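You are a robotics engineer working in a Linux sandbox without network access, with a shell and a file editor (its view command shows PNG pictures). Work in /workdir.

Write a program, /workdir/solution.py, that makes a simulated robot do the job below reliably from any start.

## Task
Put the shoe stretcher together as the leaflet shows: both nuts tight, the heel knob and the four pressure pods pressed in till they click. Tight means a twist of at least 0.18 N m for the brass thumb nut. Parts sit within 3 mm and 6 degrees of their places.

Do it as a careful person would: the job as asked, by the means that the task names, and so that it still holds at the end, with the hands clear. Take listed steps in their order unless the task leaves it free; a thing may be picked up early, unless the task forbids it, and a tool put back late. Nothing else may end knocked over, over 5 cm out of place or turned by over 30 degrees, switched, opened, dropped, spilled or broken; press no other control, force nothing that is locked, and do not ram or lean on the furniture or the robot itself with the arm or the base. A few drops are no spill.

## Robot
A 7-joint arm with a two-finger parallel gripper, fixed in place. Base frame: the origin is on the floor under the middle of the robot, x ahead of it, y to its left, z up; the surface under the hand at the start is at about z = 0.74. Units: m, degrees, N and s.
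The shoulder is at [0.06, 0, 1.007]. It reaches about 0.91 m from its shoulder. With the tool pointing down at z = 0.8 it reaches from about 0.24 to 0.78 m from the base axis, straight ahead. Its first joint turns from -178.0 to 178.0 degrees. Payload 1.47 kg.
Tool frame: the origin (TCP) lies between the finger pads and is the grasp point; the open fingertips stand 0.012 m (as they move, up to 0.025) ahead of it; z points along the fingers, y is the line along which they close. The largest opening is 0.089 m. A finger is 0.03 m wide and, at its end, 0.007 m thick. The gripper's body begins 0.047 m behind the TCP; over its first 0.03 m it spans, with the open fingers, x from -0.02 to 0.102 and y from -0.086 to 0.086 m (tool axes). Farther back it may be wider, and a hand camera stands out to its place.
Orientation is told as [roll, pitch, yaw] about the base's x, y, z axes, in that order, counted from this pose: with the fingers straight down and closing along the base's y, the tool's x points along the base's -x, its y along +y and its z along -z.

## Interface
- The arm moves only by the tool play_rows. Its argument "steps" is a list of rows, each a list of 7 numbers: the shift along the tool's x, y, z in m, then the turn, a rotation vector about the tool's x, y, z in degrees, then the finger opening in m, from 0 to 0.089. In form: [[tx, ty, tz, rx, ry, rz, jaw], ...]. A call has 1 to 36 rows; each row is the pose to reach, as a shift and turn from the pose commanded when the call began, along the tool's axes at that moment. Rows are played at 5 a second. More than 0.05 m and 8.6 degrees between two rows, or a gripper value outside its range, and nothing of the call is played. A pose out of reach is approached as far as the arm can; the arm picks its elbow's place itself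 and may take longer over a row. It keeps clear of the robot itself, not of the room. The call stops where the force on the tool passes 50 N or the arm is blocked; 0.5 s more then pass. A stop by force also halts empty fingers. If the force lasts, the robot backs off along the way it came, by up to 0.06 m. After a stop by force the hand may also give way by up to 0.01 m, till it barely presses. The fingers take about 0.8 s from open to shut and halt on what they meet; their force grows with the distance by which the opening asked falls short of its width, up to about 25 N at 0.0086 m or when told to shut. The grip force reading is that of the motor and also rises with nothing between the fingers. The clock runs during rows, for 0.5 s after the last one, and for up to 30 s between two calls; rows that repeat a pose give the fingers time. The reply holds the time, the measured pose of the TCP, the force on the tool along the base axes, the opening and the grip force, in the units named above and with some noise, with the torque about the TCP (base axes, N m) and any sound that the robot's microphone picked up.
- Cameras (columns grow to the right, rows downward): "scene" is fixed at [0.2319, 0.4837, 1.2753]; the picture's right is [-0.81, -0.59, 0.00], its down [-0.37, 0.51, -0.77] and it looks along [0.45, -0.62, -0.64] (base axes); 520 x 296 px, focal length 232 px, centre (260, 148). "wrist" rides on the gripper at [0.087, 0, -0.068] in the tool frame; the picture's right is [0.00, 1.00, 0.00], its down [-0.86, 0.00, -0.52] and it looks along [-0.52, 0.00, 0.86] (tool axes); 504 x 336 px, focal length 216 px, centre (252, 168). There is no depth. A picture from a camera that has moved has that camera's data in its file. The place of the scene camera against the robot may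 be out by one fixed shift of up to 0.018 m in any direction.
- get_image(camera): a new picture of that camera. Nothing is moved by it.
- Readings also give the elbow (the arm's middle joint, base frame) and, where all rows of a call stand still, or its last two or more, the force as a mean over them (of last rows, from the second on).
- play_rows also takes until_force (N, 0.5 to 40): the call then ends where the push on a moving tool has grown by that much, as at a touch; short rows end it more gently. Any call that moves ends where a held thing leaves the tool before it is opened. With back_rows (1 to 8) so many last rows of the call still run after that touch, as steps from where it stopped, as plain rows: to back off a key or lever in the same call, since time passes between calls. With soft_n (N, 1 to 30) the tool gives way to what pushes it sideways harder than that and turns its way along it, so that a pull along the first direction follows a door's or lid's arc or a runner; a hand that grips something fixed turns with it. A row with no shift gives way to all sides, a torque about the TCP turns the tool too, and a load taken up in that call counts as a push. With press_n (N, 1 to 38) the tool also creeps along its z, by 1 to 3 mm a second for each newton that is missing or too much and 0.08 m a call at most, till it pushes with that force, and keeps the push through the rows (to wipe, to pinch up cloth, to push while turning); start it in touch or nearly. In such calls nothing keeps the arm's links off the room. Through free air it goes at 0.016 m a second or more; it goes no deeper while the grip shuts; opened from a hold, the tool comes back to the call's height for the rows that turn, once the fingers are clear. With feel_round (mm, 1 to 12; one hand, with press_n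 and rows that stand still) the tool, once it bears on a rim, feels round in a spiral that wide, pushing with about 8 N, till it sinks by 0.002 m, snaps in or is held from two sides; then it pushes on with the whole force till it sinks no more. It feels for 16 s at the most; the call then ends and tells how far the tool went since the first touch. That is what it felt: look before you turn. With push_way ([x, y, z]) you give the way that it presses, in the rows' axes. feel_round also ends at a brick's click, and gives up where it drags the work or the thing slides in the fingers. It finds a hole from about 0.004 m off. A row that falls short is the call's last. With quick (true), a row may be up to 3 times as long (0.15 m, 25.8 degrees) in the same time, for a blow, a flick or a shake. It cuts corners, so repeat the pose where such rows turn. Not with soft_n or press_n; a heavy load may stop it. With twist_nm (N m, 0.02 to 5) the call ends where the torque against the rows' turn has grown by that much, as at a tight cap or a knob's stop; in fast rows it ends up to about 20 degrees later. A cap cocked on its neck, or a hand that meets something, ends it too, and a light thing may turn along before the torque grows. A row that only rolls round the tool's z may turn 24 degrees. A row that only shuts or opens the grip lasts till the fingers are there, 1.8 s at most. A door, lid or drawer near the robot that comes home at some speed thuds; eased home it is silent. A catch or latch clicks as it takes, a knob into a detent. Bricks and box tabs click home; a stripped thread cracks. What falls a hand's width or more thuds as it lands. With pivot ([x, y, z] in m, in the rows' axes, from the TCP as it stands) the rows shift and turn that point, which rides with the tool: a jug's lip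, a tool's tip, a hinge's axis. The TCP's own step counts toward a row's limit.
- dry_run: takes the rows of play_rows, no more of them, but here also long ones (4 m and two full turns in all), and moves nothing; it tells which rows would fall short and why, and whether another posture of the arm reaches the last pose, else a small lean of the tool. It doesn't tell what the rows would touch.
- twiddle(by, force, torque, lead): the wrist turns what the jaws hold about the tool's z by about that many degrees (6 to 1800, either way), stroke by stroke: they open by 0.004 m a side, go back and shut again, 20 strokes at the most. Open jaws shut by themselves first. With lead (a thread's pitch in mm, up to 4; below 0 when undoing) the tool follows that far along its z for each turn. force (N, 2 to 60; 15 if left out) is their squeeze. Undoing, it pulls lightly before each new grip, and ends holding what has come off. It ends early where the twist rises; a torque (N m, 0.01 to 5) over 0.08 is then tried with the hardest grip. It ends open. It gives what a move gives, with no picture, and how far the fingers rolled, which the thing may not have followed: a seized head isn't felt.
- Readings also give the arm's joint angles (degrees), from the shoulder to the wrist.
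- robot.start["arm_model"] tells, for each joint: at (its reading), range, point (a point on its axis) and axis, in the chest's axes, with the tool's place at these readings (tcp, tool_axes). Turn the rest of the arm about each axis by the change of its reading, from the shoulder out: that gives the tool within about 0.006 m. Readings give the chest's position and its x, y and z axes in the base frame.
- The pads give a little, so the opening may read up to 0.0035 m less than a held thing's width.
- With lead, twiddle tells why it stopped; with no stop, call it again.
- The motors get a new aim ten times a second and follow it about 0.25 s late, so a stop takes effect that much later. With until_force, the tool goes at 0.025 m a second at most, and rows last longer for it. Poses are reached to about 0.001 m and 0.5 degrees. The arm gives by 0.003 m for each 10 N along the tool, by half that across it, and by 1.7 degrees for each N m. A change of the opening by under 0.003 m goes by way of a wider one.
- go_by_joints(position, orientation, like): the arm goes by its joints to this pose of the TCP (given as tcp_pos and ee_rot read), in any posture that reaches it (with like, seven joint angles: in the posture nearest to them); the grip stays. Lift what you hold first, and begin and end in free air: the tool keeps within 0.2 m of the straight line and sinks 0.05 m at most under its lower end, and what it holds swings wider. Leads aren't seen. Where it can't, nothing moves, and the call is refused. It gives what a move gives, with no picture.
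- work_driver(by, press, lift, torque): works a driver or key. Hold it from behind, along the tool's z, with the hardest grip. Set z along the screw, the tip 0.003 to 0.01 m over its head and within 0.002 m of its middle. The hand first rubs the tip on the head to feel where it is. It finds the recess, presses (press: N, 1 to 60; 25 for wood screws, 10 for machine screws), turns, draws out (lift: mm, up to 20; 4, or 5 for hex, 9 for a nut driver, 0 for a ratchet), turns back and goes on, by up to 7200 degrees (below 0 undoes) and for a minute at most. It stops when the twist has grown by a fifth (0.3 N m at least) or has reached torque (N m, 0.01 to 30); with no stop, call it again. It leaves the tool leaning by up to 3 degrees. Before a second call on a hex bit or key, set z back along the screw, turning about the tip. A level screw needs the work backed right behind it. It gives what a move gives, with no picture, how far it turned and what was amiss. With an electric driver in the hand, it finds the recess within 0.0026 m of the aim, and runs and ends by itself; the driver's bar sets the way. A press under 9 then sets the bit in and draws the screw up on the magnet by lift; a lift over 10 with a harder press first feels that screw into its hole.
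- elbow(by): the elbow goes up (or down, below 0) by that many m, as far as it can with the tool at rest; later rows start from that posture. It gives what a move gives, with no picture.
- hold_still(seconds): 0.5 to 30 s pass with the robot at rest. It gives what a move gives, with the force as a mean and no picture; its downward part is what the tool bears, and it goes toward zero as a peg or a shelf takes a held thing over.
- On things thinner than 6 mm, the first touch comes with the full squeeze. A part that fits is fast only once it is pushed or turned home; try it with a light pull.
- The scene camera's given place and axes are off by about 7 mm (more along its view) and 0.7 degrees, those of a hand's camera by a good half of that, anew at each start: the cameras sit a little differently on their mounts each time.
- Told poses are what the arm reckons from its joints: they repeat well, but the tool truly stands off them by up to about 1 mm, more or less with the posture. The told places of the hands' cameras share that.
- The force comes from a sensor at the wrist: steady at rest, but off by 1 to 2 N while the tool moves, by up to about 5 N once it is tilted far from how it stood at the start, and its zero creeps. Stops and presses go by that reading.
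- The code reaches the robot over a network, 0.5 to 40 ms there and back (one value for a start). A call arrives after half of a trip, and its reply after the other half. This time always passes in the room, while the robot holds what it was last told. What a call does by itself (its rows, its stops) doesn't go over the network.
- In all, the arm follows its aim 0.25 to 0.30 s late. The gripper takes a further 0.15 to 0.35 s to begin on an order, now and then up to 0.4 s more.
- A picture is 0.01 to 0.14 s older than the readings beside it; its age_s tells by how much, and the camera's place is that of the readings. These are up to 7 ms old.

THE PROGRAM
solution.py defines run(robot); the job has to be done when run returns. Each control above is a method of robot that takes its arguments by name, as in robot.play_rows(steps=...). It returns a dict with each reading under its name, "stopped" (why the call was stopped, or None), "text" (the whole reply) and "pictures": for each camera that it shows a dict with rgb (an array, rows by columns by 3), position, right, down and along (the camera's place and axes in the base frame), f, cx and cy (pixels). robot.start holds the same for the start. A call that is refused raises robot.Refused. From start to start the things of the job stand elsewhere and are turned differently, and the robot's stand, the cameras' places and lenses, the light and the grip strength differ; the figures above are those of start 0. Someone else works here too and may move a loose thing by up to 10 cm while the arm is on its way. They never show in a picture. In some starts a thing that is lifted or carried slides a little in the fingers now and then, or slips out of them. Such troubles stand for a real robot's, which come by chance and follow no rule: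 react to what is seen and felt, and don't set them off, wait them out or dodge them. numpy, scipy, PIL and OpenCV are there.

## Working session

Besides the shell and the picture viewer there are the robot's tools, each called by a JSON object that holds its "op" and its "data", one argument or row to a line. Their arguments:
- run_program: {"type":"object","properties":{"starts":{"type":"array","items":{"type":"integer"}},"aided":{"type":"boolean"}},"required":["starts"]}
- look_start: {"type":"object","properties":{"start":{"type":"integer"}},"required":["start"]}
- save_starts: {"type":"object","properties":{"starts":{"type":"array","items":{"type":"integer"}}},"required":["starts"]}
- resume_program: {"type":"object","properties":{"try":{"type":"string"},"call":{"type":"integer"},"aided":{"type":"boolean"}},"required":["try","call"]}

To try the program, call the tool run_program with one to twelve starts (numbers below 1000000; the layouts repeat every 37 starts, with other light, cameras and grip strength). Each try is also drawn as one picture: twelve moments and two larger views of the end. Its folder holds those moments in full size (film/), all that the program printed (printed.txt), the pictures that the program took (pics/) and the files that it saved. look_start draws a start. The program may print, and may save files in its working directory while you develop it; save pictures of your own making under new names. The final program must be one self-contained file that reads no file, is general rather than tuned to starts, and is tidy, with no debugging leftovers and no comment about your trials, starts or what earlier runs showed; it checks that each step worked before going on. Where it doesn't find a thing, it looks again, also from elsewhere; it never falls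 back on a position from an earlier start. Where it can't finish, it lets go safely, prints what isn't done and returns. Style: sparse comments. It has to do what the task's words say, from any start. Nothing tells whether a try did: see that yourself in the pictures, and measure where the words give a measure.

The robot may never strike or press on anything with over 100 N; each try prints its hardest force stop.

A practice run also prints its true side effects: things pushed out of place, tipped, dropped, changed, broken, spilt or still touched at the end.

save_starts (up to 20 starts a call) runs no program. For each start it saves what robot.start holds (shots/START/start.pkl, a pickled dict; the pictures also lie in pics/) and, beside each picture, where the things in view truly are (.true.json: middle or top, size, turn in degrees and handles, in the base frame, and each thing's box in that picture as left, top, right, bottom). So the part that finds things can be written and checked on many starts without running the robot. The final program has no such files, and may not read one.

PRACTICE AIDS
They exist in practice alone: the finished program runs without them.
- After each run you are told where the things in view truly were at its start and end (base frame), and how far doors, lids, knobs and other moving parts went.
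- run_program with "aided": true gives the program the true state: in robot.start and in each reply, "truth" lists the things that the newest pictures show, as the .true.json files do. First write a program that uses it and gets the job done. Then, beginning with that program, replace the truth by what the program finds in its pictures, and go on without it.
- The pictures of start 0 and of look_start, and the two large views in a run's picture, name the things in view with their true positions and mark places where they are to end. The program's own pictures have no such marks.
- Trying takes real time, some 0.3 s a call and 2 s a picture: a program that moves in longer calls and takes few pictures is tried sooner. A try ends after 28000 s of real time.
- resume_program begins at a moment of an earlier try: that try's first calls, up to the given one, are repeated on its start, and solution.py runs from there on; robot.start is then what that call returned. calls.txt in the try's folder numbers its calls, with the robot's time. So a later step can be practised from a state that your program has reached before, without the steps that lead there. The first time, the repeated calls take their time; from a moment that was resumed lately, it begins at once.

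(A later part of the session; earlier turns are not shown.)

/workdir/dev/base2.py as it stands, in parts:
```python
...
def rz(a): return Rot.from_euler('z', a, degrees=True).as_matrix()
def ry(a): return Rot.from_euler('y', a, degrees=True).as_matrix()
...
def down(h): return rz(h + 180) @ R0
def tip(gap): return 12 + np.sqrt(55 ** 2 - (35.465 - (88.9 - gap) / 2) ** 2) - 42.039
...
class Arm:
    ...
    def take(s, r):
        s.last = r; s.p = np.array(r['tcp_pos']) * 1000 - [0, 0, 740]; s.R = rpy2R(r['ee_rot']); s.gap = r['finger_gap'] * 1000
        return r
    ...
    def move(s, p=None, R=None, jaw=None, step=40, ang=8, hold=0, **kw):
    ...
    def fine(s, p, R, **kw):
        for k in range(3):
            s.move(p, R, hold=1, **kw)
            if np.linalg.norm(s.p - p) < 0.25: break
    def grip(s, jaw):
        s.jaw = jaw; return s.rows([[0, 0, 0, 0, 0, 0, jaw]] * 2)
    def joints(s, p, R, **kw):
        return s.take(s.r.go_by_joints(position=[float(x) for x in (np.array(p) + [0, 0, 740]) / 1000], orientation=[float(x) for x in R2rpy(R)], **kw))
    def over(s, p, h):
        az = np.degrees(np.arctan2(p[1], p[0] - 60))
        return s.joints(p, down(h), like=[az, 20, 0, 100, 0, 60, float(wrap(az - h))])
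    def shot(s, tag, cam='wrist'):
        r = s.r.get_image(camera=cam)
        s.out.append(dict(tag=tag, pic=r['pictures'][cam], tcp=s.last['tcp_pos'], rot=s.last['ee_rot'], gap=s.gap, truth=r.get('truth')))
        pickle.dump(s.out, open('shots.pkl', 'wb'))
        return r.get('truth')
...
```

View /workdir/pics/a.png

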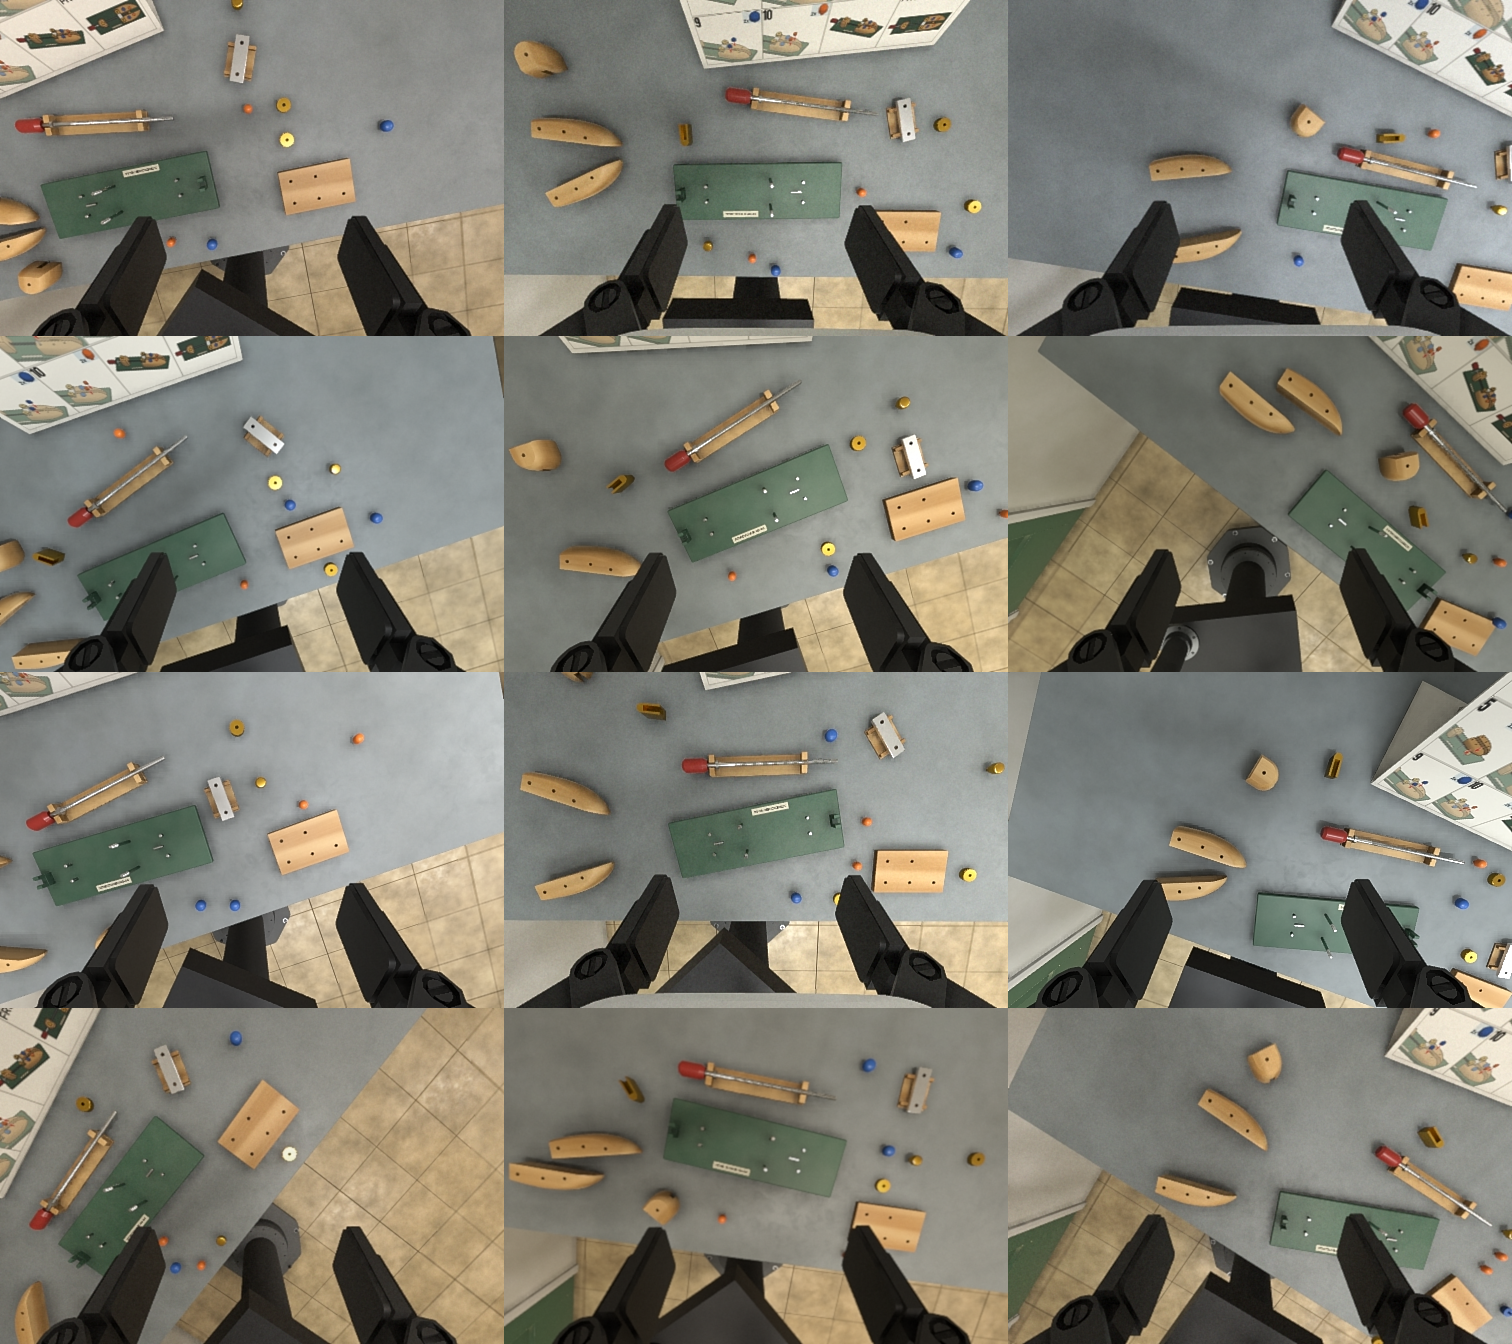

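```bash
cd /workdir; cat > dev/t7.py <<'EOF'
G = {'brass wedge': (0, 0, 0, 17, 4), 'screw spindle': (-5, 0, 0, 8, 7), 'heel block': (7, 0, 0, 54, 4), 'left toe block': (-14, -0.8, 0, 37, 27.5), 'right toe block': (-14, 0.8, 0, 37, 27.5),
     'hinge link': (0, 0, 90, 24, 8), 'brass thumb nut': (0, 0, None, 26, 1.5), 'heel knob': (0, 0, None, 20, 10), 'blue pressure pod': (0, 0, None, 21, 9.5), 'orange pressure pod': (0, 0, None, 16, 9.5)}
def run(robot):
    a = Arm(robot); T = {}; L = open('log.txt', 'w')
    def note(tr):
        for t in tr: T[(t['name'], round(t['centre'][0], 2), round(t['centre'][1], 2))] = t
    def near(tr, name, p):
        c = [t for t in tr if t['name'] == name]
        return min(c, key=lambda t: np.linalg.norm(np.array(t['centre'][:2]) * 1000 - p[:2])) if c else None
    def P(t): return np.array(t['centre']) * 1000 - [0, 0, 740]
    note(robot.start['truth'])
    bed = [t for t in T.values() if t['name'] == 'stretcher bed'][0]
    bc = P(bed); az0 = np.degrees(np.arctan2(bc[1], bc[0] - 60))
    for k, d in enumerate((-50, -17, 17, 50)):
        az = az0 + d; p = rz(az) @ [500, 0, 350] + [60, 0, 0]; R = rz(az) @ ry(-25) @ down(0)
        a.joints(p, R, like=[az, 0, 0, 100, 0, 60, 0]); note(a.shot('survey'))
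    pickle.dump(list(T.values()), open('things.pkl', 'wb'))
    parts = [t for n in G for t in T.values() if t['name'] == n]
    for t in parts:
        name = t['name']; gx, gy, dh, w, zt = G[name]
        c = P(t); r = np.hypot(c[0] - 60, c[1])
        if r > 700: continue
        a.over([bc[0], bc[1], 170], az0)
        for k in range(2):
            c = P(t) + rz(t['yaw']) @ [gx, gy, 0]; az = np.degrees(np.arctan2(c[1], c[0] - 60))
            h = az + (np.sign(az0 - az) * 100 if r > 520 else 0) if dh is None else az + (t['yaw'] + dh - az + 90) % 180 - 90
            a.move([c[0], c[1], 110], down(h), jaw=89)
            if k == 0: t = near(a.shot(name), name, c)
            if t is None: break
        if t is None or t['tilt'] > 20 and 'spindle' not in name or np.hypot(c[0] - 60, c[1]) > 705:
            print('skip', name, t, file=L); continue
        g = np.array([c[0], c[1], zt + tip(w)]); R = down(h)
        a.move(g + [0, 0, 45], R, jaw=w + 9, hold=2); a.fine(g, R, step=12); a.grip(0)
        t = near(a.shot('grip ' + name), name, c); rel0 = a.R.T @ (P(t) - a.p); s = f"{name} gap {a.gap:.1f} F{a.last['gripper_force']} "
        up = g + [0, 0, 80]
        for p in (up, [bc[0], bc[1], up[2]], up, g + [0, 0, 12]):
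            a.move(p, R, step=30)
            t = near(a.last['truth'], name, a.p)
            s += f" | {np.round(a.R.T @ (P(t) - a.p) - rel0)} t{t['tilt']} g{a.gap:.1f}" if t else ' | none'
            if a.gap < 3: s += f" LOST {a.last['time']} {a.last['stopped']} {a.last.get('sound')} at {a.p}"; break
        else:
            a.shot('held ' + name)
            a.move(g - [0, 0, 2], R, step=4, until_force=2); a.grip(w + 9); a.move(up, R, step=20)
        if 'LOST' in s:
            a.move([a.p[0], a.p[1], 200], jaw=89); a.take(robot.hold_still(seconds=2)); s += str(near(a.shot('lost ' + name), name, a.p))
        print(s, file=L, flush=True)
EOF
cat dev/base2.py dev/t7.py > solution.py
```

```text
(no output)
```

{"op": "run_program", "data": {
  "starts": [0,12,14,15,16,17,18,19,37,41],
  "aided": true
}}

```text
start 0: the program ran to its end; ended at 263 s after 193 calls; force stops 0; side effects: none; picture: runs/011_start0/film.png
truly, at the start (base frame, m): stretcher bed middle [0.412, -0.139, 0.776], turned -92.0 degrees; brass wedge middle [0.559, -0.022, 0.753], turned 170.0 degrees; screw spindle middle [0.592, -0.195, 0.76], turned -91.0 degrees; heel block middle [0.592, 0.069, 0.762], turned 150.0 degrees; hinge link middle [0.447, -0.385, 0.754], turned -110.0 degrees; left toe block middle [0.45, 0.209, 0.758], turned -66.0 degrees; right toe block middle [0.327, 0.207, 0.758], turned -62.0 degrees; brass thumb nut middle [0.52, -0.369, 0.745], turned -83.0 degrees; blue pressure pod middle [0.268, -0.199, 0.75], turned -117.0 degrees; brass thumb nut middle [0.654, -0.43, 0.745], turned 104.0 degrees; blue pressure pod middle [0.507, -0.317, 0.75], turned 169.0 degrees; orange pressure pod middle [0.376, -0.34, 0.75], turned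 180.0 degrees; heel knob middle [0.543, -0.53, 0.751], turned -37.0 degrees; spindle rest middle [0.591, -0.192, 0.752], turned -91.0 degrees; link rest middle [0.447, -0.385, 0.745], turned -110.0 degrees; leaflet middle [0.829, -0.165, 0.873], turned -84.0 degrees
truly, at the end (base frame, m): stretcher bed middle [0.412, -0.139, 0.776], turned -92.0 degrees; brass wedge middle [0.613, -0.033, 0.76], turned 164.0 degrees; screw spindle middle [0.593, -0.195, 0.76], turned -91.0 degrees; heel block middle [0.591, 0.07, 0.763], turned 150.0 degrees; hinge link middle [0.404, -0.131, 0.758], turned -114.0 degrees; left toe block middle [0.451, 0.208, 0.758], turned -66.0 degrees; right toe block middle [0.326, 0.206, 0.758], turned -62.0 degrees; brass thumb nut middle [0.428, -0.335, 0.745], turned -141.0 degrees; blue pressure pod middle [0.269, -0.2, 0.75], turned -117.0 degrees; orange pressure pod middle [0.476, -0.55, 0.75], turned -98.0 degrees; heel knob middle [0.543, -0.53, 0.751], turned -37.0 degrees; link rest middle [0.447, -0.385, 0.745], turned -110.0 degrees; pod rack middle [0.333, -0.45, 0.747], turned -90.0 degrees; spindle rest middle [0.592, -0.192, 0.752], turned -91.0 degrees

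start 12: the program ran to its end; ended at 225 s after 163 calls; force stops 0; side effects: none; picture: runs/011_start12/film.png
truly, at the start (base frame, m): stretcher bed middle [0.42, 0.349, 0.776], turned -49.0 degrees; brass wedge middle [0.229, 0.31, 0.753], turned -41.0 degrees; screw spindle middle [0.568, 0.422, 0.76], turned -38.0 degrees; heel block middle [0.418, 0.621, 0.762], turned -57.0 degrees; hinge link middle [0.767, 0.177, 0.754], turned -32.0 degrees; left toe block middle [0.208, 0.518, 0.758], turned -57.0 degrees; right toe block middle [0.15, 0.452, 0.758], turned -54.0 degrees; brass thumb nut middle [0.424, 0.116, 0.745], turned 163.0 degrees; blue pressure pod middle [0.719, 0.305, 0.75], turned -7.0 degrees; orange pressure pod middle [0.628, 0.22, 0.75], turned 170.0 degrees; brass thumb nut middle [0.489, 0.107, 0.745], turned -67.0 degrees; blue pressure pod middle [0.7, 0.087, 0.75], turned 26.0 degrees; orange pressure pod middle [0.77, 0.279, 0.75], turned 108.0 degrees; heel knob middle [0.607, 0.115, 0.751], turned -136.0 degrees; pod rack middle [0.589, 0.024, 0.747], turned -45.0 degrees; link rest middle [0.767, 0.177, 0.745], turned -32.0 degrees
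truly, at the end (base frame, m): stretcher bed middle [0.42, 0.349, 0.776], turned -49.0 degrees; brass wedge middle [0.161, 0.376, 0.753], turned -45.0 degrees; screw spindle middle [0.568, 0.422, 0.76], turned -38.0 degrees; heel block middle [0.418, 0.621, 0.762], turned -57.0 degrees; hinge link middle [0.767, 0.177, 0.754], turned -32.0 degrees; left toe block middle [0.209, 0.518, 0.758], turned -57.0 degrees; right toe block middle [0.149, 0.452, 0.758], turned -54.0 degrees; brass thumb nut middle [0.424, 0.117, 0.745], turned 163.0 degrees; blue pressure pod middle [0.719, 0.305, 0.75], turned -7.0 degrees; orange pressure pod middle [0.627, 0.22, 0.75], turned 170.0 degrees; brass thumb nut middle [0.488, 0.107, 0.745], turned -67.0 degrees; blue pressure pod middle [0.7, 0.086, 0.75], turned 26.0 degrees; orange pressure pod middle [0.77, 0.279, 0.75], turned 108.0 degrees; heel knob middle [0.608, 0.114, 0.751], turned -136.0 degrees; link rest middle [0.767, 0.177, 0.745], turned -32.0 degrees; pod rack middle [0.589, 0.024, 0.747], turned -45.0 degrees

start 14: the program ran to its end; ended at 345 s after 241 calls; force stops 0; side effects: none; picture: runs/011_start14/film.png
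truly, at the start (base frame, m): stretcher bed middle [0.379, -0.046, 0.776], turned -66.0 degrees; brass wedge middle [0.58, 0.325, 0.753], turned -52.0 degrees; screw spindle middle [0.543, -0.094, 0.76], turned -90.0 degrees; heel block middle [0.247, 0.239, 0.762], turned -8.0 degrees; hinge link middle [0.504, -0.455, 0.754], turned -118.0 degrees; left toe block middle [0.429, 0.246, 0.758], turned -68.0 degrees; right toe block middle [0.328, 0.265, 0.758], turned -99.0 degrees; brass thumb nut middle [0.567, -0.273, 0.745], turned 14.0 degrees; blue pressure pod middle [0.34, -0.289, 0.75], turned -7.0 degrees; orange pressure pod middle [0.481, -0.25, 0.75], turned -170.0 degrees; brass thumb nut middle [0.369, -0.513, 0.745], turned 38.0 degrees; blue pressure pod middle [0.429, -0.4, 0.75], turned 42.0 degrees; orange pressure pod middle [0.604, -0.337, 0.75], turned -57.0 degrees; pod rack middle [0.333, -0.4, 0.747], turned -90.0 degrees; link rest middle [0.504, -0.455, 0.745], turned -118.0 degrees; spindle rest middle [0.542, -0.091, 0.752], turned -90.0 degrees
truly, at the end (base frame, m): stretcher bed middle [0.379, -0.046, 0.776], turned -66.0 degrees; brass wedge middle [0.58, 0.325, 0.753], turned -52.0 degrees; screw spindle middle [0.543, -0.094, 0.76], turned -90.0 degrees; heel block middle [0.247, 0.239, 0.763], turned -8.0 degrees; hinge link middle [0.503, -0.455, 0.754], turned -118.0 degrees; left toe block middle [0.432, 0.246, 0.758], turned -73.0 degrees; right toe block middle [0.364, 0.259, 0.76], turned -94.0 degrees; brass thumb nut middle [0.567, -0.273, 0.745], turned 14.0 degrees; orange pressure pod middle [0.481, -0.25, 0.75], turned -170.0 degrees; brass thumb nut middle [0.369, -0.511, 0.745], turned 37.0 degrees; blue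 pressure pod middle [0.429, -0.398, 0.75], turned 44.0 degrees; orange pressure pod middle [0.604, -0.337, 0.75], turned -57.0 degrees; heel knob middle [0.256, -0.417, 0.751], turned 112.0 degrees; link rest middle [0.504, -0.455, 0.745], turned -118.0 degrees; spindle rest middle [0.543, -0.091, 0.752], turned -90.0 degrees; pod rack middle [0.333, -0.4, 0.747], turned -90.0 degrees

start 15: the program ran to its end; ended at 311 s after 236 calls; force stops 0; side effects: none; picture: runs/011_start15/film.png
truly, at the start (base frame, m): stretcher bed middle [0.49, -0.048, 0.776], turned -90.0 degrees; brass wedge middle [0.377, 0.051, 0.753], turned 41.0 degrees; screw spindle middle [0.597, -0.048, 0.76], turned -91.0 degrees; heel block middle [0.683, 0.067, 0.762], turned -54.0 degrees; hinge link middle [0.552, -0.365, 0.754], turned -90.0 degrees; left toe block middle [0.61, 0.192, 0.758], turned -85.0 degrees; right toe block middle [0.469, 0.24, 0.758], turned -76.0 degrees; brass thumb nut middle [0.356, -0.129, 0.745], turned -7.0 degrees; blue pressure pod middle [0.613, -0.237, 0.75], turned 74.0 degrees; orange pressure pod middle [0.336, -0.255, 0.75], turned 46.0 degrees; brass thumb nut middle [0.388, -0.204, 0.745], turned -84.0 degrees; blue pressure pod middle [0.571, -0.281, 0.75], turned 176.0 degrees; orange pressure pod middle [0.519, -0.244, 0.75], turned 68.0 degrees; heel knob middle [0.682, -0.246, 0.751], turned -101.0 degrees; spindle rest middle [0.597, -0.045, 0.752], turned -91.0 degrees
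truly, at the end (base frame, m): stretcher bed middle [0.49, -0.048, 0.776], turned -90.0 degrees; brass wedge middle [0.377, 0.051, 0.753], turned 41.0 degrees; screw spindle middle [0.597, -0.049, 0.76], turned -91.0 degrees; heel block middle [0.721, -0.004, 0.762], turned -53.0 degrees; hinge link middle [0.553, -0.365, 0.754], turned -90.0 degrees; right toe block middle [0.469, 0.239, 0.758], turned -76.0 degrees; brass thumb nut middle [0.357, -0.129, 0.745], turned -8.0 degrees; blue pressure pod middle [0.562, -0.146, 0.75], turned 6.0 degrees; orange pressure pod middle [0.336, -0.255, 0.75], turned 45.0 degrees; brass thumb nut middle [0.388, -0.204, 0.745], turned -84.0 degrees; blue pressure pod middle [0.57, -0.281, 0.75], turned 177.0 degrees; orange pressure pod middle [0.519, -0.244, 0.75], turned 68.0 degrees; link rest middle [0.552, -0.365, 0.745], turned -90.0 degrees; pod rack middle [0.383, -0.35, 0.747], turned -90.0 degrees; spindle rest middle [0.597, -0.045, 0.752], turned -91.0 degrees; leaflet middle [0.854, 0.02, 0.873], turned -84.0 degrees

start 16: the program ran to its end; ended at 256 s after 189 calls; force stops 0; side effects: none; picture: runs/011_start16/film.png
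truly, at the start (base frame, m): stretcher bed middle [0.415, -0.124, 0.776], turned 96.0 degrees; brass wedge middle [0.518, 0.112, 0.753], turned 175.0 degrees; screw spindle middle [0.612, -0.075, 0.76], turned -94.0 degrees; heel block middle [0.558, 0.196, 0.762], turned 161.0 degrees; hinge link middle [0.64, -0.424, 0.754], turned -124.0 degrees; left toe block middle [0.481, 0.263, 0.758], turned -92.0 degrees; right toe block middle [0.395, 0.22, 0.758], turned -98.0 degrees; brass thumb nut middle [0.546, -0.544, 0.745], turned 151.0 degrees; blue pressure pod middle [0.44, -0.539, 0.75], turned -63.0 degrees; brass thumb nut middle [0.543, -0.199, 0.745], turned -68.0 degrees; blue pressure pod middle [0.65, -0.355, 0.75], turned 133.0 degrees; orange pressure pod middle [0.594, -0.278, 0.75], turned -147.0 degrees; spindle rest middle [0.612, -0.072, 0.752], turned -94.0 degrees
truly, at the end (base frame, m): stretcher bed middle [0.415, -0.124, 0.776], turned 96.0 degrees; screw spindle middle [0.609, -0.074, 0.76], turned -94.0 degrees; heel block middle [0.559, 0.196, 0.763], turned 161.0 degrees; hinge link middle [0.64, -0.424, 0.754], turned -124.0 degrees; brass thumb nut middle [0.546, -0.544, 0.745], turned 151.0 degrees; blue pressure pod middle [0.44, -0.539, 0.75], turned -63.0 degrees; orange pressure pod middle [0.375, -0.508, 0.75], turned -3.0 degrees; heel knob middle [0.28, -0.434, 0.751], turned -95.0 degrees; pod rack middle [0.383, -0.4, 0.747], turned -90.0 degrees; link rest middle [0.64, -0.424, 0.745], turned -124.0 degrees

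start 17: the program ran to its end; ended at 277 s after 201 calls; force stops 0; side effects: none; picture: runs/011_start17/film.png
truly, at the start (base frame, m): stretcher bed middle [0.459, -0.088, 0.776], turned -77.0 degrees; brass wedge middle [0.293, 0.24, 0.753], turned -105.0 degrees; screw spindle middle [0.599, 0.011, 0.76], turned -93.0 degrees; heel block middle [0.744, 0.291, 0.762], turned 162.0 degrees; hinge link middle [0.607, -0.292, 0.754], turned -93.0 degrees; left toe block middle [0.501, 0.252, 0.758], turned -82.0 degrees; right toe block middle [0.4, 0.293, 0.758], turned -81.0 degrees; brass thumb nut middle [0.708, -0.136, 0.745], turned -39.0 degrees; orange pressure pod middle [0.54, -0.325, 0.75], turned 67.0 degrees; brass thumb nut middle [0.315, -0.192, 0.745], turned -71.0 degrees; blue pressure pod middle [0.632, -0.408, 0.75], turned 111.0 degrees; heel knob middle [0.56, -0.371, 0.751], turned 164.0 degrees; spindle rest middle [0.599, 0.014, 0.752], turned -93.0 degrees; pod rack middle [0.383, -0.35, 0.747], turned -90.0 degrees; link rest middle [0.607, -0.292, 0.745], turned -93.0 degrees
truly, at the end (base frame, m): stretcher bed middle [0.459, -0.088, 0.776], turned -77.0 degrees; brass wedge middle [0.293, 0.24, 0.753], turned -105.0 degrees; screw spindle middle [0.599, 0.011, 0.76], turned -93.0 degrees; heel block middle [0.744, 0.291, 0.762], turned 162.0 degrees; hinge link middle [0.607, -0.292, 0.754], turned -93.0 degrees; left toe block middle [0.502, 0.252, 0.758], turned -82.0 degrees; right toe block middle [0.399, 0.292, 0.758], turned -81.0 degrees; brass thumb nut middle [0.708, -0.136, 0.745], turned -39.0 degrees; brass thumb nut middle [0.315, -0.192, 0.745], turned -72.0 degrees; orange pressure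 pod middle [0.332, -0.27, 0.748], turned -161.0 degrees; pod rack middle [0.383, -0.35, 0.747], turned -90.0 degrees; link rest middle [0.607, -0.292, 0.745], turned -93.0 degrees; spindle rest middle [0.599, 0.014, 0.752], turned -93.0 degrees

start 18: the program ran to its end; ended at 199 s after 157 calls; force stops 0; side effects: none; picture: runs/011_start18/film.png
truly, at the start (base frame, m): stretcher bed middle [0.455, 0.3, 0.776], turned -49.0 degrees; brass wedge middle [0.271, 0.263, 0.753], turned -131.0 degrees; screw spindle middle [0.573, 0.339, 0.76], turned -41.0 degrees; heel block middle [0.254, 0.683, 0.762], turned 168.0 degrees; hinge link middle [0.748, 0.238, 0.754], turned -14.0 degrees; left toe block middle [0.239, 0.582, 0.758], turned -38.0 degrees; right toe block middle [0.228, 0.449, 0.758], turned -11.0 degrees; brass thumb nut middle [0.443, 0.159, 0.745], turned -174.0 degrees; blue pressure pod middle [0.606, 0.13, 0.75], turned 167.0 degrees; orange pressure pod middle [0.44, 0.057, 0.75], turned -10.0 degrees; brass thumb nut middle [0.396, 0.198, 0.745], turned -145.0 degrees; blue pressure pod middle [0.667, 0.097, 0.75], turned -53.0 degrees; heel knob middle [0.796, 0.185, 0.751], turned -88.0 degrees; pod rack middle [0.589, 0.024, 0.747], turned -45.0 degrees; spindle rest middle [0.57, 0.341, 0.752], turned -41.0 degrees
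truly, at the end (base frame, m): stretcher bed middle [0.455, 0.3, 0.776], turned -49.0 degrees; brass wedge middle [0.294, 0.324, 0.748], turned -63.0 degrees; screw spindle middle [0.573, 0.339, 0.76], turned -41.0 degrees; heel block middle [0.254, 0.683, 0.762], turned 168.0 degrees; hinge link middle [0.748, 0.238, 0.754], turned -14.0 degrees; left toe block middle [0.24, 0.582, 0.758], turned -38.0 degrees; right toe block middle [0.224, 0.43, 0.758], turned -12.0 degrees; brass thumb nut middle [0.444, 0.16, 0.745], turned -173.0 degrees; orange pressure pod middle [0.44, 0.058, 0.75], turned -10.0 degrees; brass thumb nut middle [0.427, 0.25, 0.76], turned -123.0 degrees; pod rack middle [0.589, 0.024, 0.747], turned -45.0 degrees; spindle rest middle [0.57, 0.341, 0.752], turned -41.0 degrees; link rest middle [0.748, 0.238, 0.745], turned -14.0 degrees

start 19: the program ran to its end; ended at 247 s after 181 calls; force stops 0; side effects: none; picture: runs/011_start19/film.png
truly, at the start (base frame, m): stretcher bed middle [0.432, 0.291, 0.776], turned 131.0 degrees; brass wedge middle [0.344, 0.507, 0.753], turned 137.0 degrees; screw spindle middle [0.536, 0.379, 0.76], turned -43.0 degrees; heel block middle [0.523, 0.506, 0.762], turned 101.0 degrees; hinge link middle [0.744, 0.18, 0.754], turned -47.0 degrees; left toe block middle [0.219, 0.52, 0.758], turned -70.0 degrees; right toe block middle [0.127, 0.4, 0.758], turned -33.0 degrees; brass thumb nut middle [0.65, -0.1, 0.745], turned 109.0 degrees; blue pressure pod middle [0.433, 0.128, 0.75], turned -57.0 degrees; orange pressure pod middle [0.79, 0.289, 0.75], turned -35.0 degrees; brass thumb nut middle [0.682, 0.221, 0.745], turned -47.0 degrees; blue pressure pod middle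 [0.398, 0.168, 0.75], turned -10.0 degrees; orange pressure pod middle [0.638, 0.142, 0.75], turned 51.0 degrees; heel knob middle [0.674, 0.352, 0.751], turned 174.0 degrees; pod rack middle [0.589, 0.024, 0.747], turned -45.0 degrees; spindle rest middle [0.533, 0.38, 0.752], turned -43.0 degrees
truly, at the end (base frame, m): stretcher bed middle [0.432, 0.291, 0.776], turned 131.0 degrees; brass wedge middle [0.344, 0.507, 0.753], turned 137.0 degrees; screw spindle middle [0.536, 0.378, 0.76], turned -43.0 degrees; heel block middle [0.524, 0.506, 0.763], turned 101.0 degrees; hinge link middle [0.744, 0.18, 0.754], turned -47.0 degrees; left toe block middle [0.221, 0.521, 0.758], turned -70.0 degrees; right toe block middle [0.127, 0.399, 0.758], turned -33.0 degrees; brass thumb nut middle [0.647, -0.101, 0.745], turned 55.0 degrees; blue pressure pod middle [0.433, 0.128, 0.75], turned -57.0 degrees; brass thumb nut middle [0.681, 0.221, 0.745], turned -46.0 degrees; orange pressure pod middle [0.638, 0.142, 0.75], turned 51.0 degrees; heel knob middle [0.674, 0.352, 0.751], turned 174.0 degrees; link rest middle [0.744, 0.18, 0.745], turned -47.0 degrees; pod rack middle [0.589, 0.024, 0.747], turned -45.0 degrees; spindle rest middle [0.533, 0.381, 0.752], turned -43.0 degrees

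start 37: the program ran to its end; ended at 278 s after 204 calls; force stops 0; side effects: none; picture: runs/011_start37/film.png
truly, at the start (base frame, m): stretcher bed middle [0.412, -0.139, 0.776], turned -92.0 degrees; brass wedge middle [0.559, -0.022, 0.753], turned 170.0 degrees; screw spindle middle [0.592, -0.195, 0.76], turned -91.0 degrees; heel block middle [0.592, 0.069, 0.762], turned 150.0 degrees; hinge link middle [0.447, -0.385, 0.754], turned -110.0 degrees; left toe block middle [0.45, 0.209, 0.758], turned -66.0 degrees; right toe block middle [0.327, 0.207, 0.758], turned -62.0 degrees; brass thumb nut middle [0.52, -0.369, 0.745], turned -83.0 degrees; blue pressure pod middle [0.268, -0.199, 0.75], turned -117.0 degrees; orange pressure pod middle [0.476, -0.551, 0.75], turned -98.0 degrees; brass thumb nut middle [0.654, -0.43, 0.745], turned 104.0 degrees; blue pressure pod middle [0.507, -0.317, 0.75], turned 169.0 degrees; orange pressure pod middle [0.376, -0.339, 0.75], turned 180.0 degrees; heel knob middle [0.543, -0.53, 0.751], turned -37.0 degrees; spindle rest middle [0.592, -0.191, 0.752], turned -91.0 degrees
truly, at the end (base frame, m): stretcher bed middle [0.412, -0.139, 0.776], turned -92.0 degrees; brass wedge middle [0.559, -0.022, 0.753], turned 170.0 degrees; screw spindle middle [0.592, -0.195, 0.76], turned -91.0 degrees; hinge link middle [0.446, -0.384, 0.754], turned -110.0 degrees; left toe block middle [0.452, 0.208, 0.758], turned -66.0 degrees; right toe block middle [0.327, 0.206, 0.758], turned -62.0 degrees; brass thumb nut middle [0.521, -0.369, 0.745], turned -83.0 degrees; blue pressure pod middle [0.268, -0.199, 0.75], turned -117.0 degrees; orange pressure pod middle [0.477, -0.551,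 0.75], turned -98.0 degrees; brass thumb nut middle [0.654, -0.43, 0.745], turned 104.0 degrees; blue pressure pod middle [0.507, -0.318, 0.75], turned 169.0 degrees; orange pressure pod middle [0.376, -0.338, 0.75], turned 180.0 degrees; heel knob middle [0.543, -0.53, 0.751], turned -37.0 degrees; link rest middle [0.447, -0.385, 0.745], turned -110.0 degrees; pod rack middle [0.333, -0.45, 0.747], turned -90.0 degrees; spindle rest middle [0.592, -0.191, 0.752], turned -91.0 degrees

start 41: the program ran to its end; ended at 308 s after 224 calls; force stops 0; side effects: none; picture: runs/011_start41/film.png
truly, at the start (base frame, m): stretcher bed middle [0.431, 0.063, 0.776], turned -87.0 degrees; brass wedge middle [0.536, 0.263, 0.753], turned 48.0 degrees; screw spindle middle [0.616, 0.045, 0.76], turned -75.0 degrees; heel block middle [0.565, 0.346, 0.762], turned 0.0 degrees; hinge link middle [0.605, -0.222, 0.754], turned -58.0 degrees; left toe block middle [0.465, 0.417, 0.758], turned -71.0 degrees; right toe block middle [0.332, 0.354, 0.758], turned -104.0 degrees; brass thumb nut middle [0.307, -0.262, 0.745], turned -175.0 degrees; blue pressure pod middle [0.465, -0.226, 0.75], turned 101.0 degrees; orange pressure pod middle [0.702, 0.026, 0.75], turned 144.0 degrees; brass thumb nut middle [0.516, -0.213, 0.745], turned -87.0 degrees; orange pressure pod middle [0.341, -0.083, 0.75], turned 99.0 degrees; spindle rest middle [0.614, 0.048, 0.752], turned -75.0 degrees
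truly, at the end (base frame, m): stretcher bed middle [0.431, 0.063, 0.776], turned -87.0 degrees; brass wedge middle [0.537, 0.264, 0.753], turned 48.0 degrees; screw spindle middle [0.616, 0.045, 0.76], turned -75.0 degrees; heel block middle [0.565, 0.346, 0.763], turned 0.0 degrees; hinge link middle [0.604, -0.222, 0.754], turned -58.0 degrees; left toe block middle [0.478, 0.423, 0.758], turned -73.0 degrees; right toe block middle [0.428, 0.061, 0.773], turned -87.0 degrees; brass thumb nut middle [0.307, -0.262, 0.745], turned -176.0 degrees; blue pressure pod middle [0.414, -0.122, 0.75], turned -102.0 degrees; orange pressure pod middle [0.341, -0.083, 0.75], turned 100.0 degrees; pod rack middle [0.383, -0.25, 0.747], turned -90.0 degrees; link rest middle [0.605, -0.222, 0.745], turned -58.0 degrees; spindle rest middle [0.614, 0.048, 0.752], turned -75.0 degrees
```

```bash
cd /workdir; for d in runs/011_*; do echo $d $(wc -l < $d/log.txt) $(head -1 $d/log.txt | cut -c1-30); grep -E "LOST|skip|[ \[-]([2-9]|[0-9][0-9])\.[] ]" $d/log.txt | sed -E 's/ +/ /g; s/the commanded pose is now the measured one//; s/.size.: \[[^]]*\]//' | cut -c1-330; done
```

```text
runs/011_start0 11 brass wedge gap 16.5 F25.2 |
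brass wedge gap 16.5 F25.2 | [0. 1. 1.] t0 g16.5 | [-0. 0. 1.] t0 g16.5 | [ 6. -2. 77.] t7 g15.9 | [57. 2. 31.] t90 g0.0 LOST 29.3 stopped in row 3: the held thing left the tool;  None at [558. -22. 66.7]{'name': 'brass wedge', 'centre': [0.613, -0.033, 0.76], , 'yaw': 164.0, 'tilt': 90, 'foot_top_z': [0.74, 0.78]}
hinge link gap 24.0 F25.2 | [-0. -0. -1.] t0 g24.0 | [-10. -4. 75.] t0 g13.5 | [-23. -32. 75.] t0 g0.0 LOST 148.9 stopped in row 3: the held thing left the tool;  None at [ 414.8 -169.3 112.5]{'name': 'hinge link', 'centre': [0.404, -0.131, 0.758], , 'yaw': -114.0, 'tilt': 0, 'foot_top_z': [0.755, 0.762]}
brass thumb nut gap 25.9 F24.9 | [-15. -97. 79.] t179 g0.0 LOST 165.0 None None at [ 520.4 -369. 105.7]{'name': 'brass thumb nut', 'centre': [0.428, -0.335, 0.745], , 'yaw': -141.0, 'tilt': 180, 'foot_top_z': [0.74, 0.751]}
runs/011_start12 9 brass wedge gap 0.0 F22.8 | [
brass wedge gap 0.0 F22.8 | [-1. 2. 81.] t0 g0.0 LOST 23.0 None None at [228.2 309.9 109.8]{'name': 'brass wedge', 'centre': [0.161, 0.376, 0.753], , 'yaw': -45.0, 'tilt': 0, 'foot_top_z': [0.74, 0.767]}
runs/011_start14 13 brass wedge gap 16.4 F24.5 |
right toe block gap 36.8 F24.6 | [ 1. -1. -0.] t0 g36.8 | [-0. -0. -0.] t0 g36.8 | [ 0. -0. -0.] t0 g36.8 | [-2. 38. 9.] t90 g0.0 LOST 132.5 None None at [330.5 279.7 63.4]{'name': 'right toe block', 'centre': [0.364, 0.259, 0.76], , 'yaw': -94.0, 'tilt': 90, 'foot_top_z': [0.74, 0.78]}
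runs/011_start15 13 brass wedge gap 16.3 F27.7 |
heel block gap 53.6 F27.6 | [63. 5. 75.] t7 g43.2 | [79. -3. 82.] t0 g0.0 LOST 69.1 stopped in row 2: the held thing left the tool;  None at [675.9 53.6 106.5]{'name': 'heel block', 'centre': [0.721, -0.004, 0.762], , 'yaw': -53.0, 'tilt': 0, 'foot_top_z': [0.74, 0.785]}
blue pressure pod gap 20.8 F27.7 | [-1. 0. 0.] t1 g20.8 | [-78. 92. 82.] t180 g0.0 LOST 233.3 stopped in row 8: the held thing left the tool;  None at [491.1 -48.5 114.3]{'name': 'blue pressure pod', 'centre': [0.562, -0.146, 0.75], , 'yaw': 6.0, 'tilt': 180, 'foot_top_z': [0.74, 0.761]}
runs/011_start16 11 brass wedge gap 16.4 F27.6 |
brass wedge gap 16.4 F27.6 | [ 1. -0. 1.] t0 g16.4 | [ 51. -108. 72.] t37 g0.0 LOST 24.4 stopped in row 9: the held thing left the tool;  None at [ 415.4 -125.1 109.5]{'name': 'brass wedge', 'centre': [0.475, -0.021, 0.763], , 'yaw': -177.0, 'tilt': 37, 'foot_top_z': [0.74, 0.786]}
left toe block gap 36.7 F27.9 | [ -3. -33. 54.] t0 g0.0 LOST 87.2 stopped in row 3: the held thing left the tool;  None at [482.3 278.5 107.5]{'name': 'left toe block', 'centre': [0.45, 0.263, 0.758], , 'yaw': -104.0, 'tilt': 0, 'foot_top_z': [0.74, 0.776]}
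right toe block gap 9.0 F19.9 | [-2. 5. 75.] t0 g0.0 LOST 107.4 None None at [397.4 234.4 129.1]{'name': 'right toe block', 'centre': [0.418, 0.217, 0.758], , 'yaw': -95.0, 'tilt': 0, 'foot_top_z': [0.74, 0.776]}
blue pressure pod gap 0.0 F21.3 | [ 1. 0. 79.] t180 g0.0 LOST 200.1 None None at [ 649.8 -355.4 113.8]{'name': 'blue pressure pod', 'centre': [0.61, -0.318, 0.75], , 'yaw': -37.0, 'tilt': 180, 'foot_top_z': [0.74, 0.761]}
runs/011_start17 11 brass wedge gap 16.5 F24.1 |
orange pressure pod gap 15.8 F23.8 | [ 0. -1. 1.] t1 g15.8 | [ 34. 117. 83.] t55 g0.0 LOST 273.1 stopped in row 10: the held thing left the tool;  None at [ 411.5 -177.7 115. ]{'name': 'orange pressure pod', 'centre': [0.332, -0.27, 0.748], , 'yaw': -161.0, 'tilt': 55, 'foot_top_z': [0.733, 0.763]}
runs/011_start18 9 brass wedge gap 16.5 F27.4 |
brass wedge gap 16.5 F27.4 | [ 0. -0. 3.] t3 g16.5 | [ 0. -0. 1.] t3 g16.5 | [ 61. -22. 87.] t89 g0.0 LOST 26.9 None None at [270.2 263. 109. ]{'name': 'brass wedge', 'centre': [0.294, 0.324, 0.748], , 'yaw': -63.0, 'tilt': 90, 'foot_top_z': [0.739, 0.757]}
right toe block gap 36.0 F28.1 | [-1. 19. 37.] t0 g0.0 LOST 93.3 stopped in row 3: the held thing left the tool;  None at [215.4 452.9 90.7]{'name': 'right toe block', 'centre': [0.224, 0.43, 0.758], , 'yaw': -12.0, 'tilt': 0, 'foot_top_z': [0.74, 0.776]}
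brass thumb nut gap 26.1 F27.1 | [0. 0. 0.] t0 g26.1 | [-49. 29. 66.] t0 g0.0 LOST 130.9 None None at [455.5 300.5 105.2]{'name': 'brass thumb nut', 'centre': [0.427, 0.25, 0.76], , 'yaw': -123.0, 'tilt': 0, 'foot_top_z': [0.755, 0.766]}
blue pressure pod gap 20.7 F27.6 | [-3. 14. 80.] t80 g4.5 | [-33. 47. 82.] t180 g0.0 LOST 148.0 stopped in row 3: the held thing left the tool;  None at [588.8 152. 114.7]{'name': 'blue pressure pod', 'centre': [0.645, 0.141, 0.75], , 'yaw': 42.0, 'tilt': 180, 'foot_top_z': [0.74, 0.761]}
runs/011_start19 10 brass wedge gap 16.6 F23.9 |
brass thumb nut gap 25.6 F24.2 | [-1. -3. 68.] t121 g24.8 | [-44. 20. 80.] t180 g0.0 LOST 153.8 stopped in row 4: the held thing left the tool;  None at [626.4 -57.6 106.2]{'name': 'brass thumb nut', 'centre': [0.647, -0.101, 0.745], , 'yaw': 55.0, 'tilt': 180, 'foot_top_z': [0.74, 0.751]}
runs/011_start37 11 brass wedge gap 16.4 F28.3 |
runs/011_start41 13 brass wedge gap 16.5 F28.9 |
left toe block gap 36.8 F27.4 | [ 1. 10. 35.] t0 g0.0 LOST 96.0 stopped in row 3: the held thing left the tool;  None at [461.4 431.1 87.3]{'name': 'left toe block', 'centre': [0.478, 0.423, 0.758], , 'yaw': -73.0, 'tilt': 0, 'foot_top_z': [0.74, 0.776]}
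right toe block gap 36.8 F27.9 | [-0. -0. -0.] t0 g36.8 | [11. -2. 66.] t0 g33.6 | [-26. 22. 65.] t0 g0.0 LOST 118.8 stopped in row 3: the held thing left the tool;  None at [417.9 105.1 132.1]{'name': 'right toe block', 'centre': [0.428, 0.061, 0.773], , 'yaw': -87.0, 'tilt': 0, 'foot_top_z': [0.755, 0.791]}
brass thumb nut gap 26.1 F27.5 | [-1. 13. 81.] t0 g0.3 LOST 185.8 None None at [ 515.5 -212.2 107. ]{'name': 'brass thumb nut', 'centre': [0.509, -0.224, 0.745], , 'yaw': -87.0, 'tilt': 0, 'foot_top_z': [0.74, 0.751]}
blue pressure pod gap 20.9 F27.5 | [-0. 0. 0.] t1 g20.9 | [59. 61. 81.] t180 g0.0 LOST 258.6 stopped in row 13: the held thing left the tool;  None at [421.1 -37.1 115.6]{'name': 'blue pressure pod', 'centre': [0.414, -0.122, 0.75], , 'yaw': -102.0, 'tilt': 180, 'foot_top_z': [0.74, 0.761]}
orange pressure pod gap 15.9 F27.6 | [-0. -0. 0.] t1 g15.9 | [-1. -0. 1.] t1 g15.9 | [ 0. -0. 3.] t0 g15.7 | [-0. 0. 2.] t0 g15.7
```

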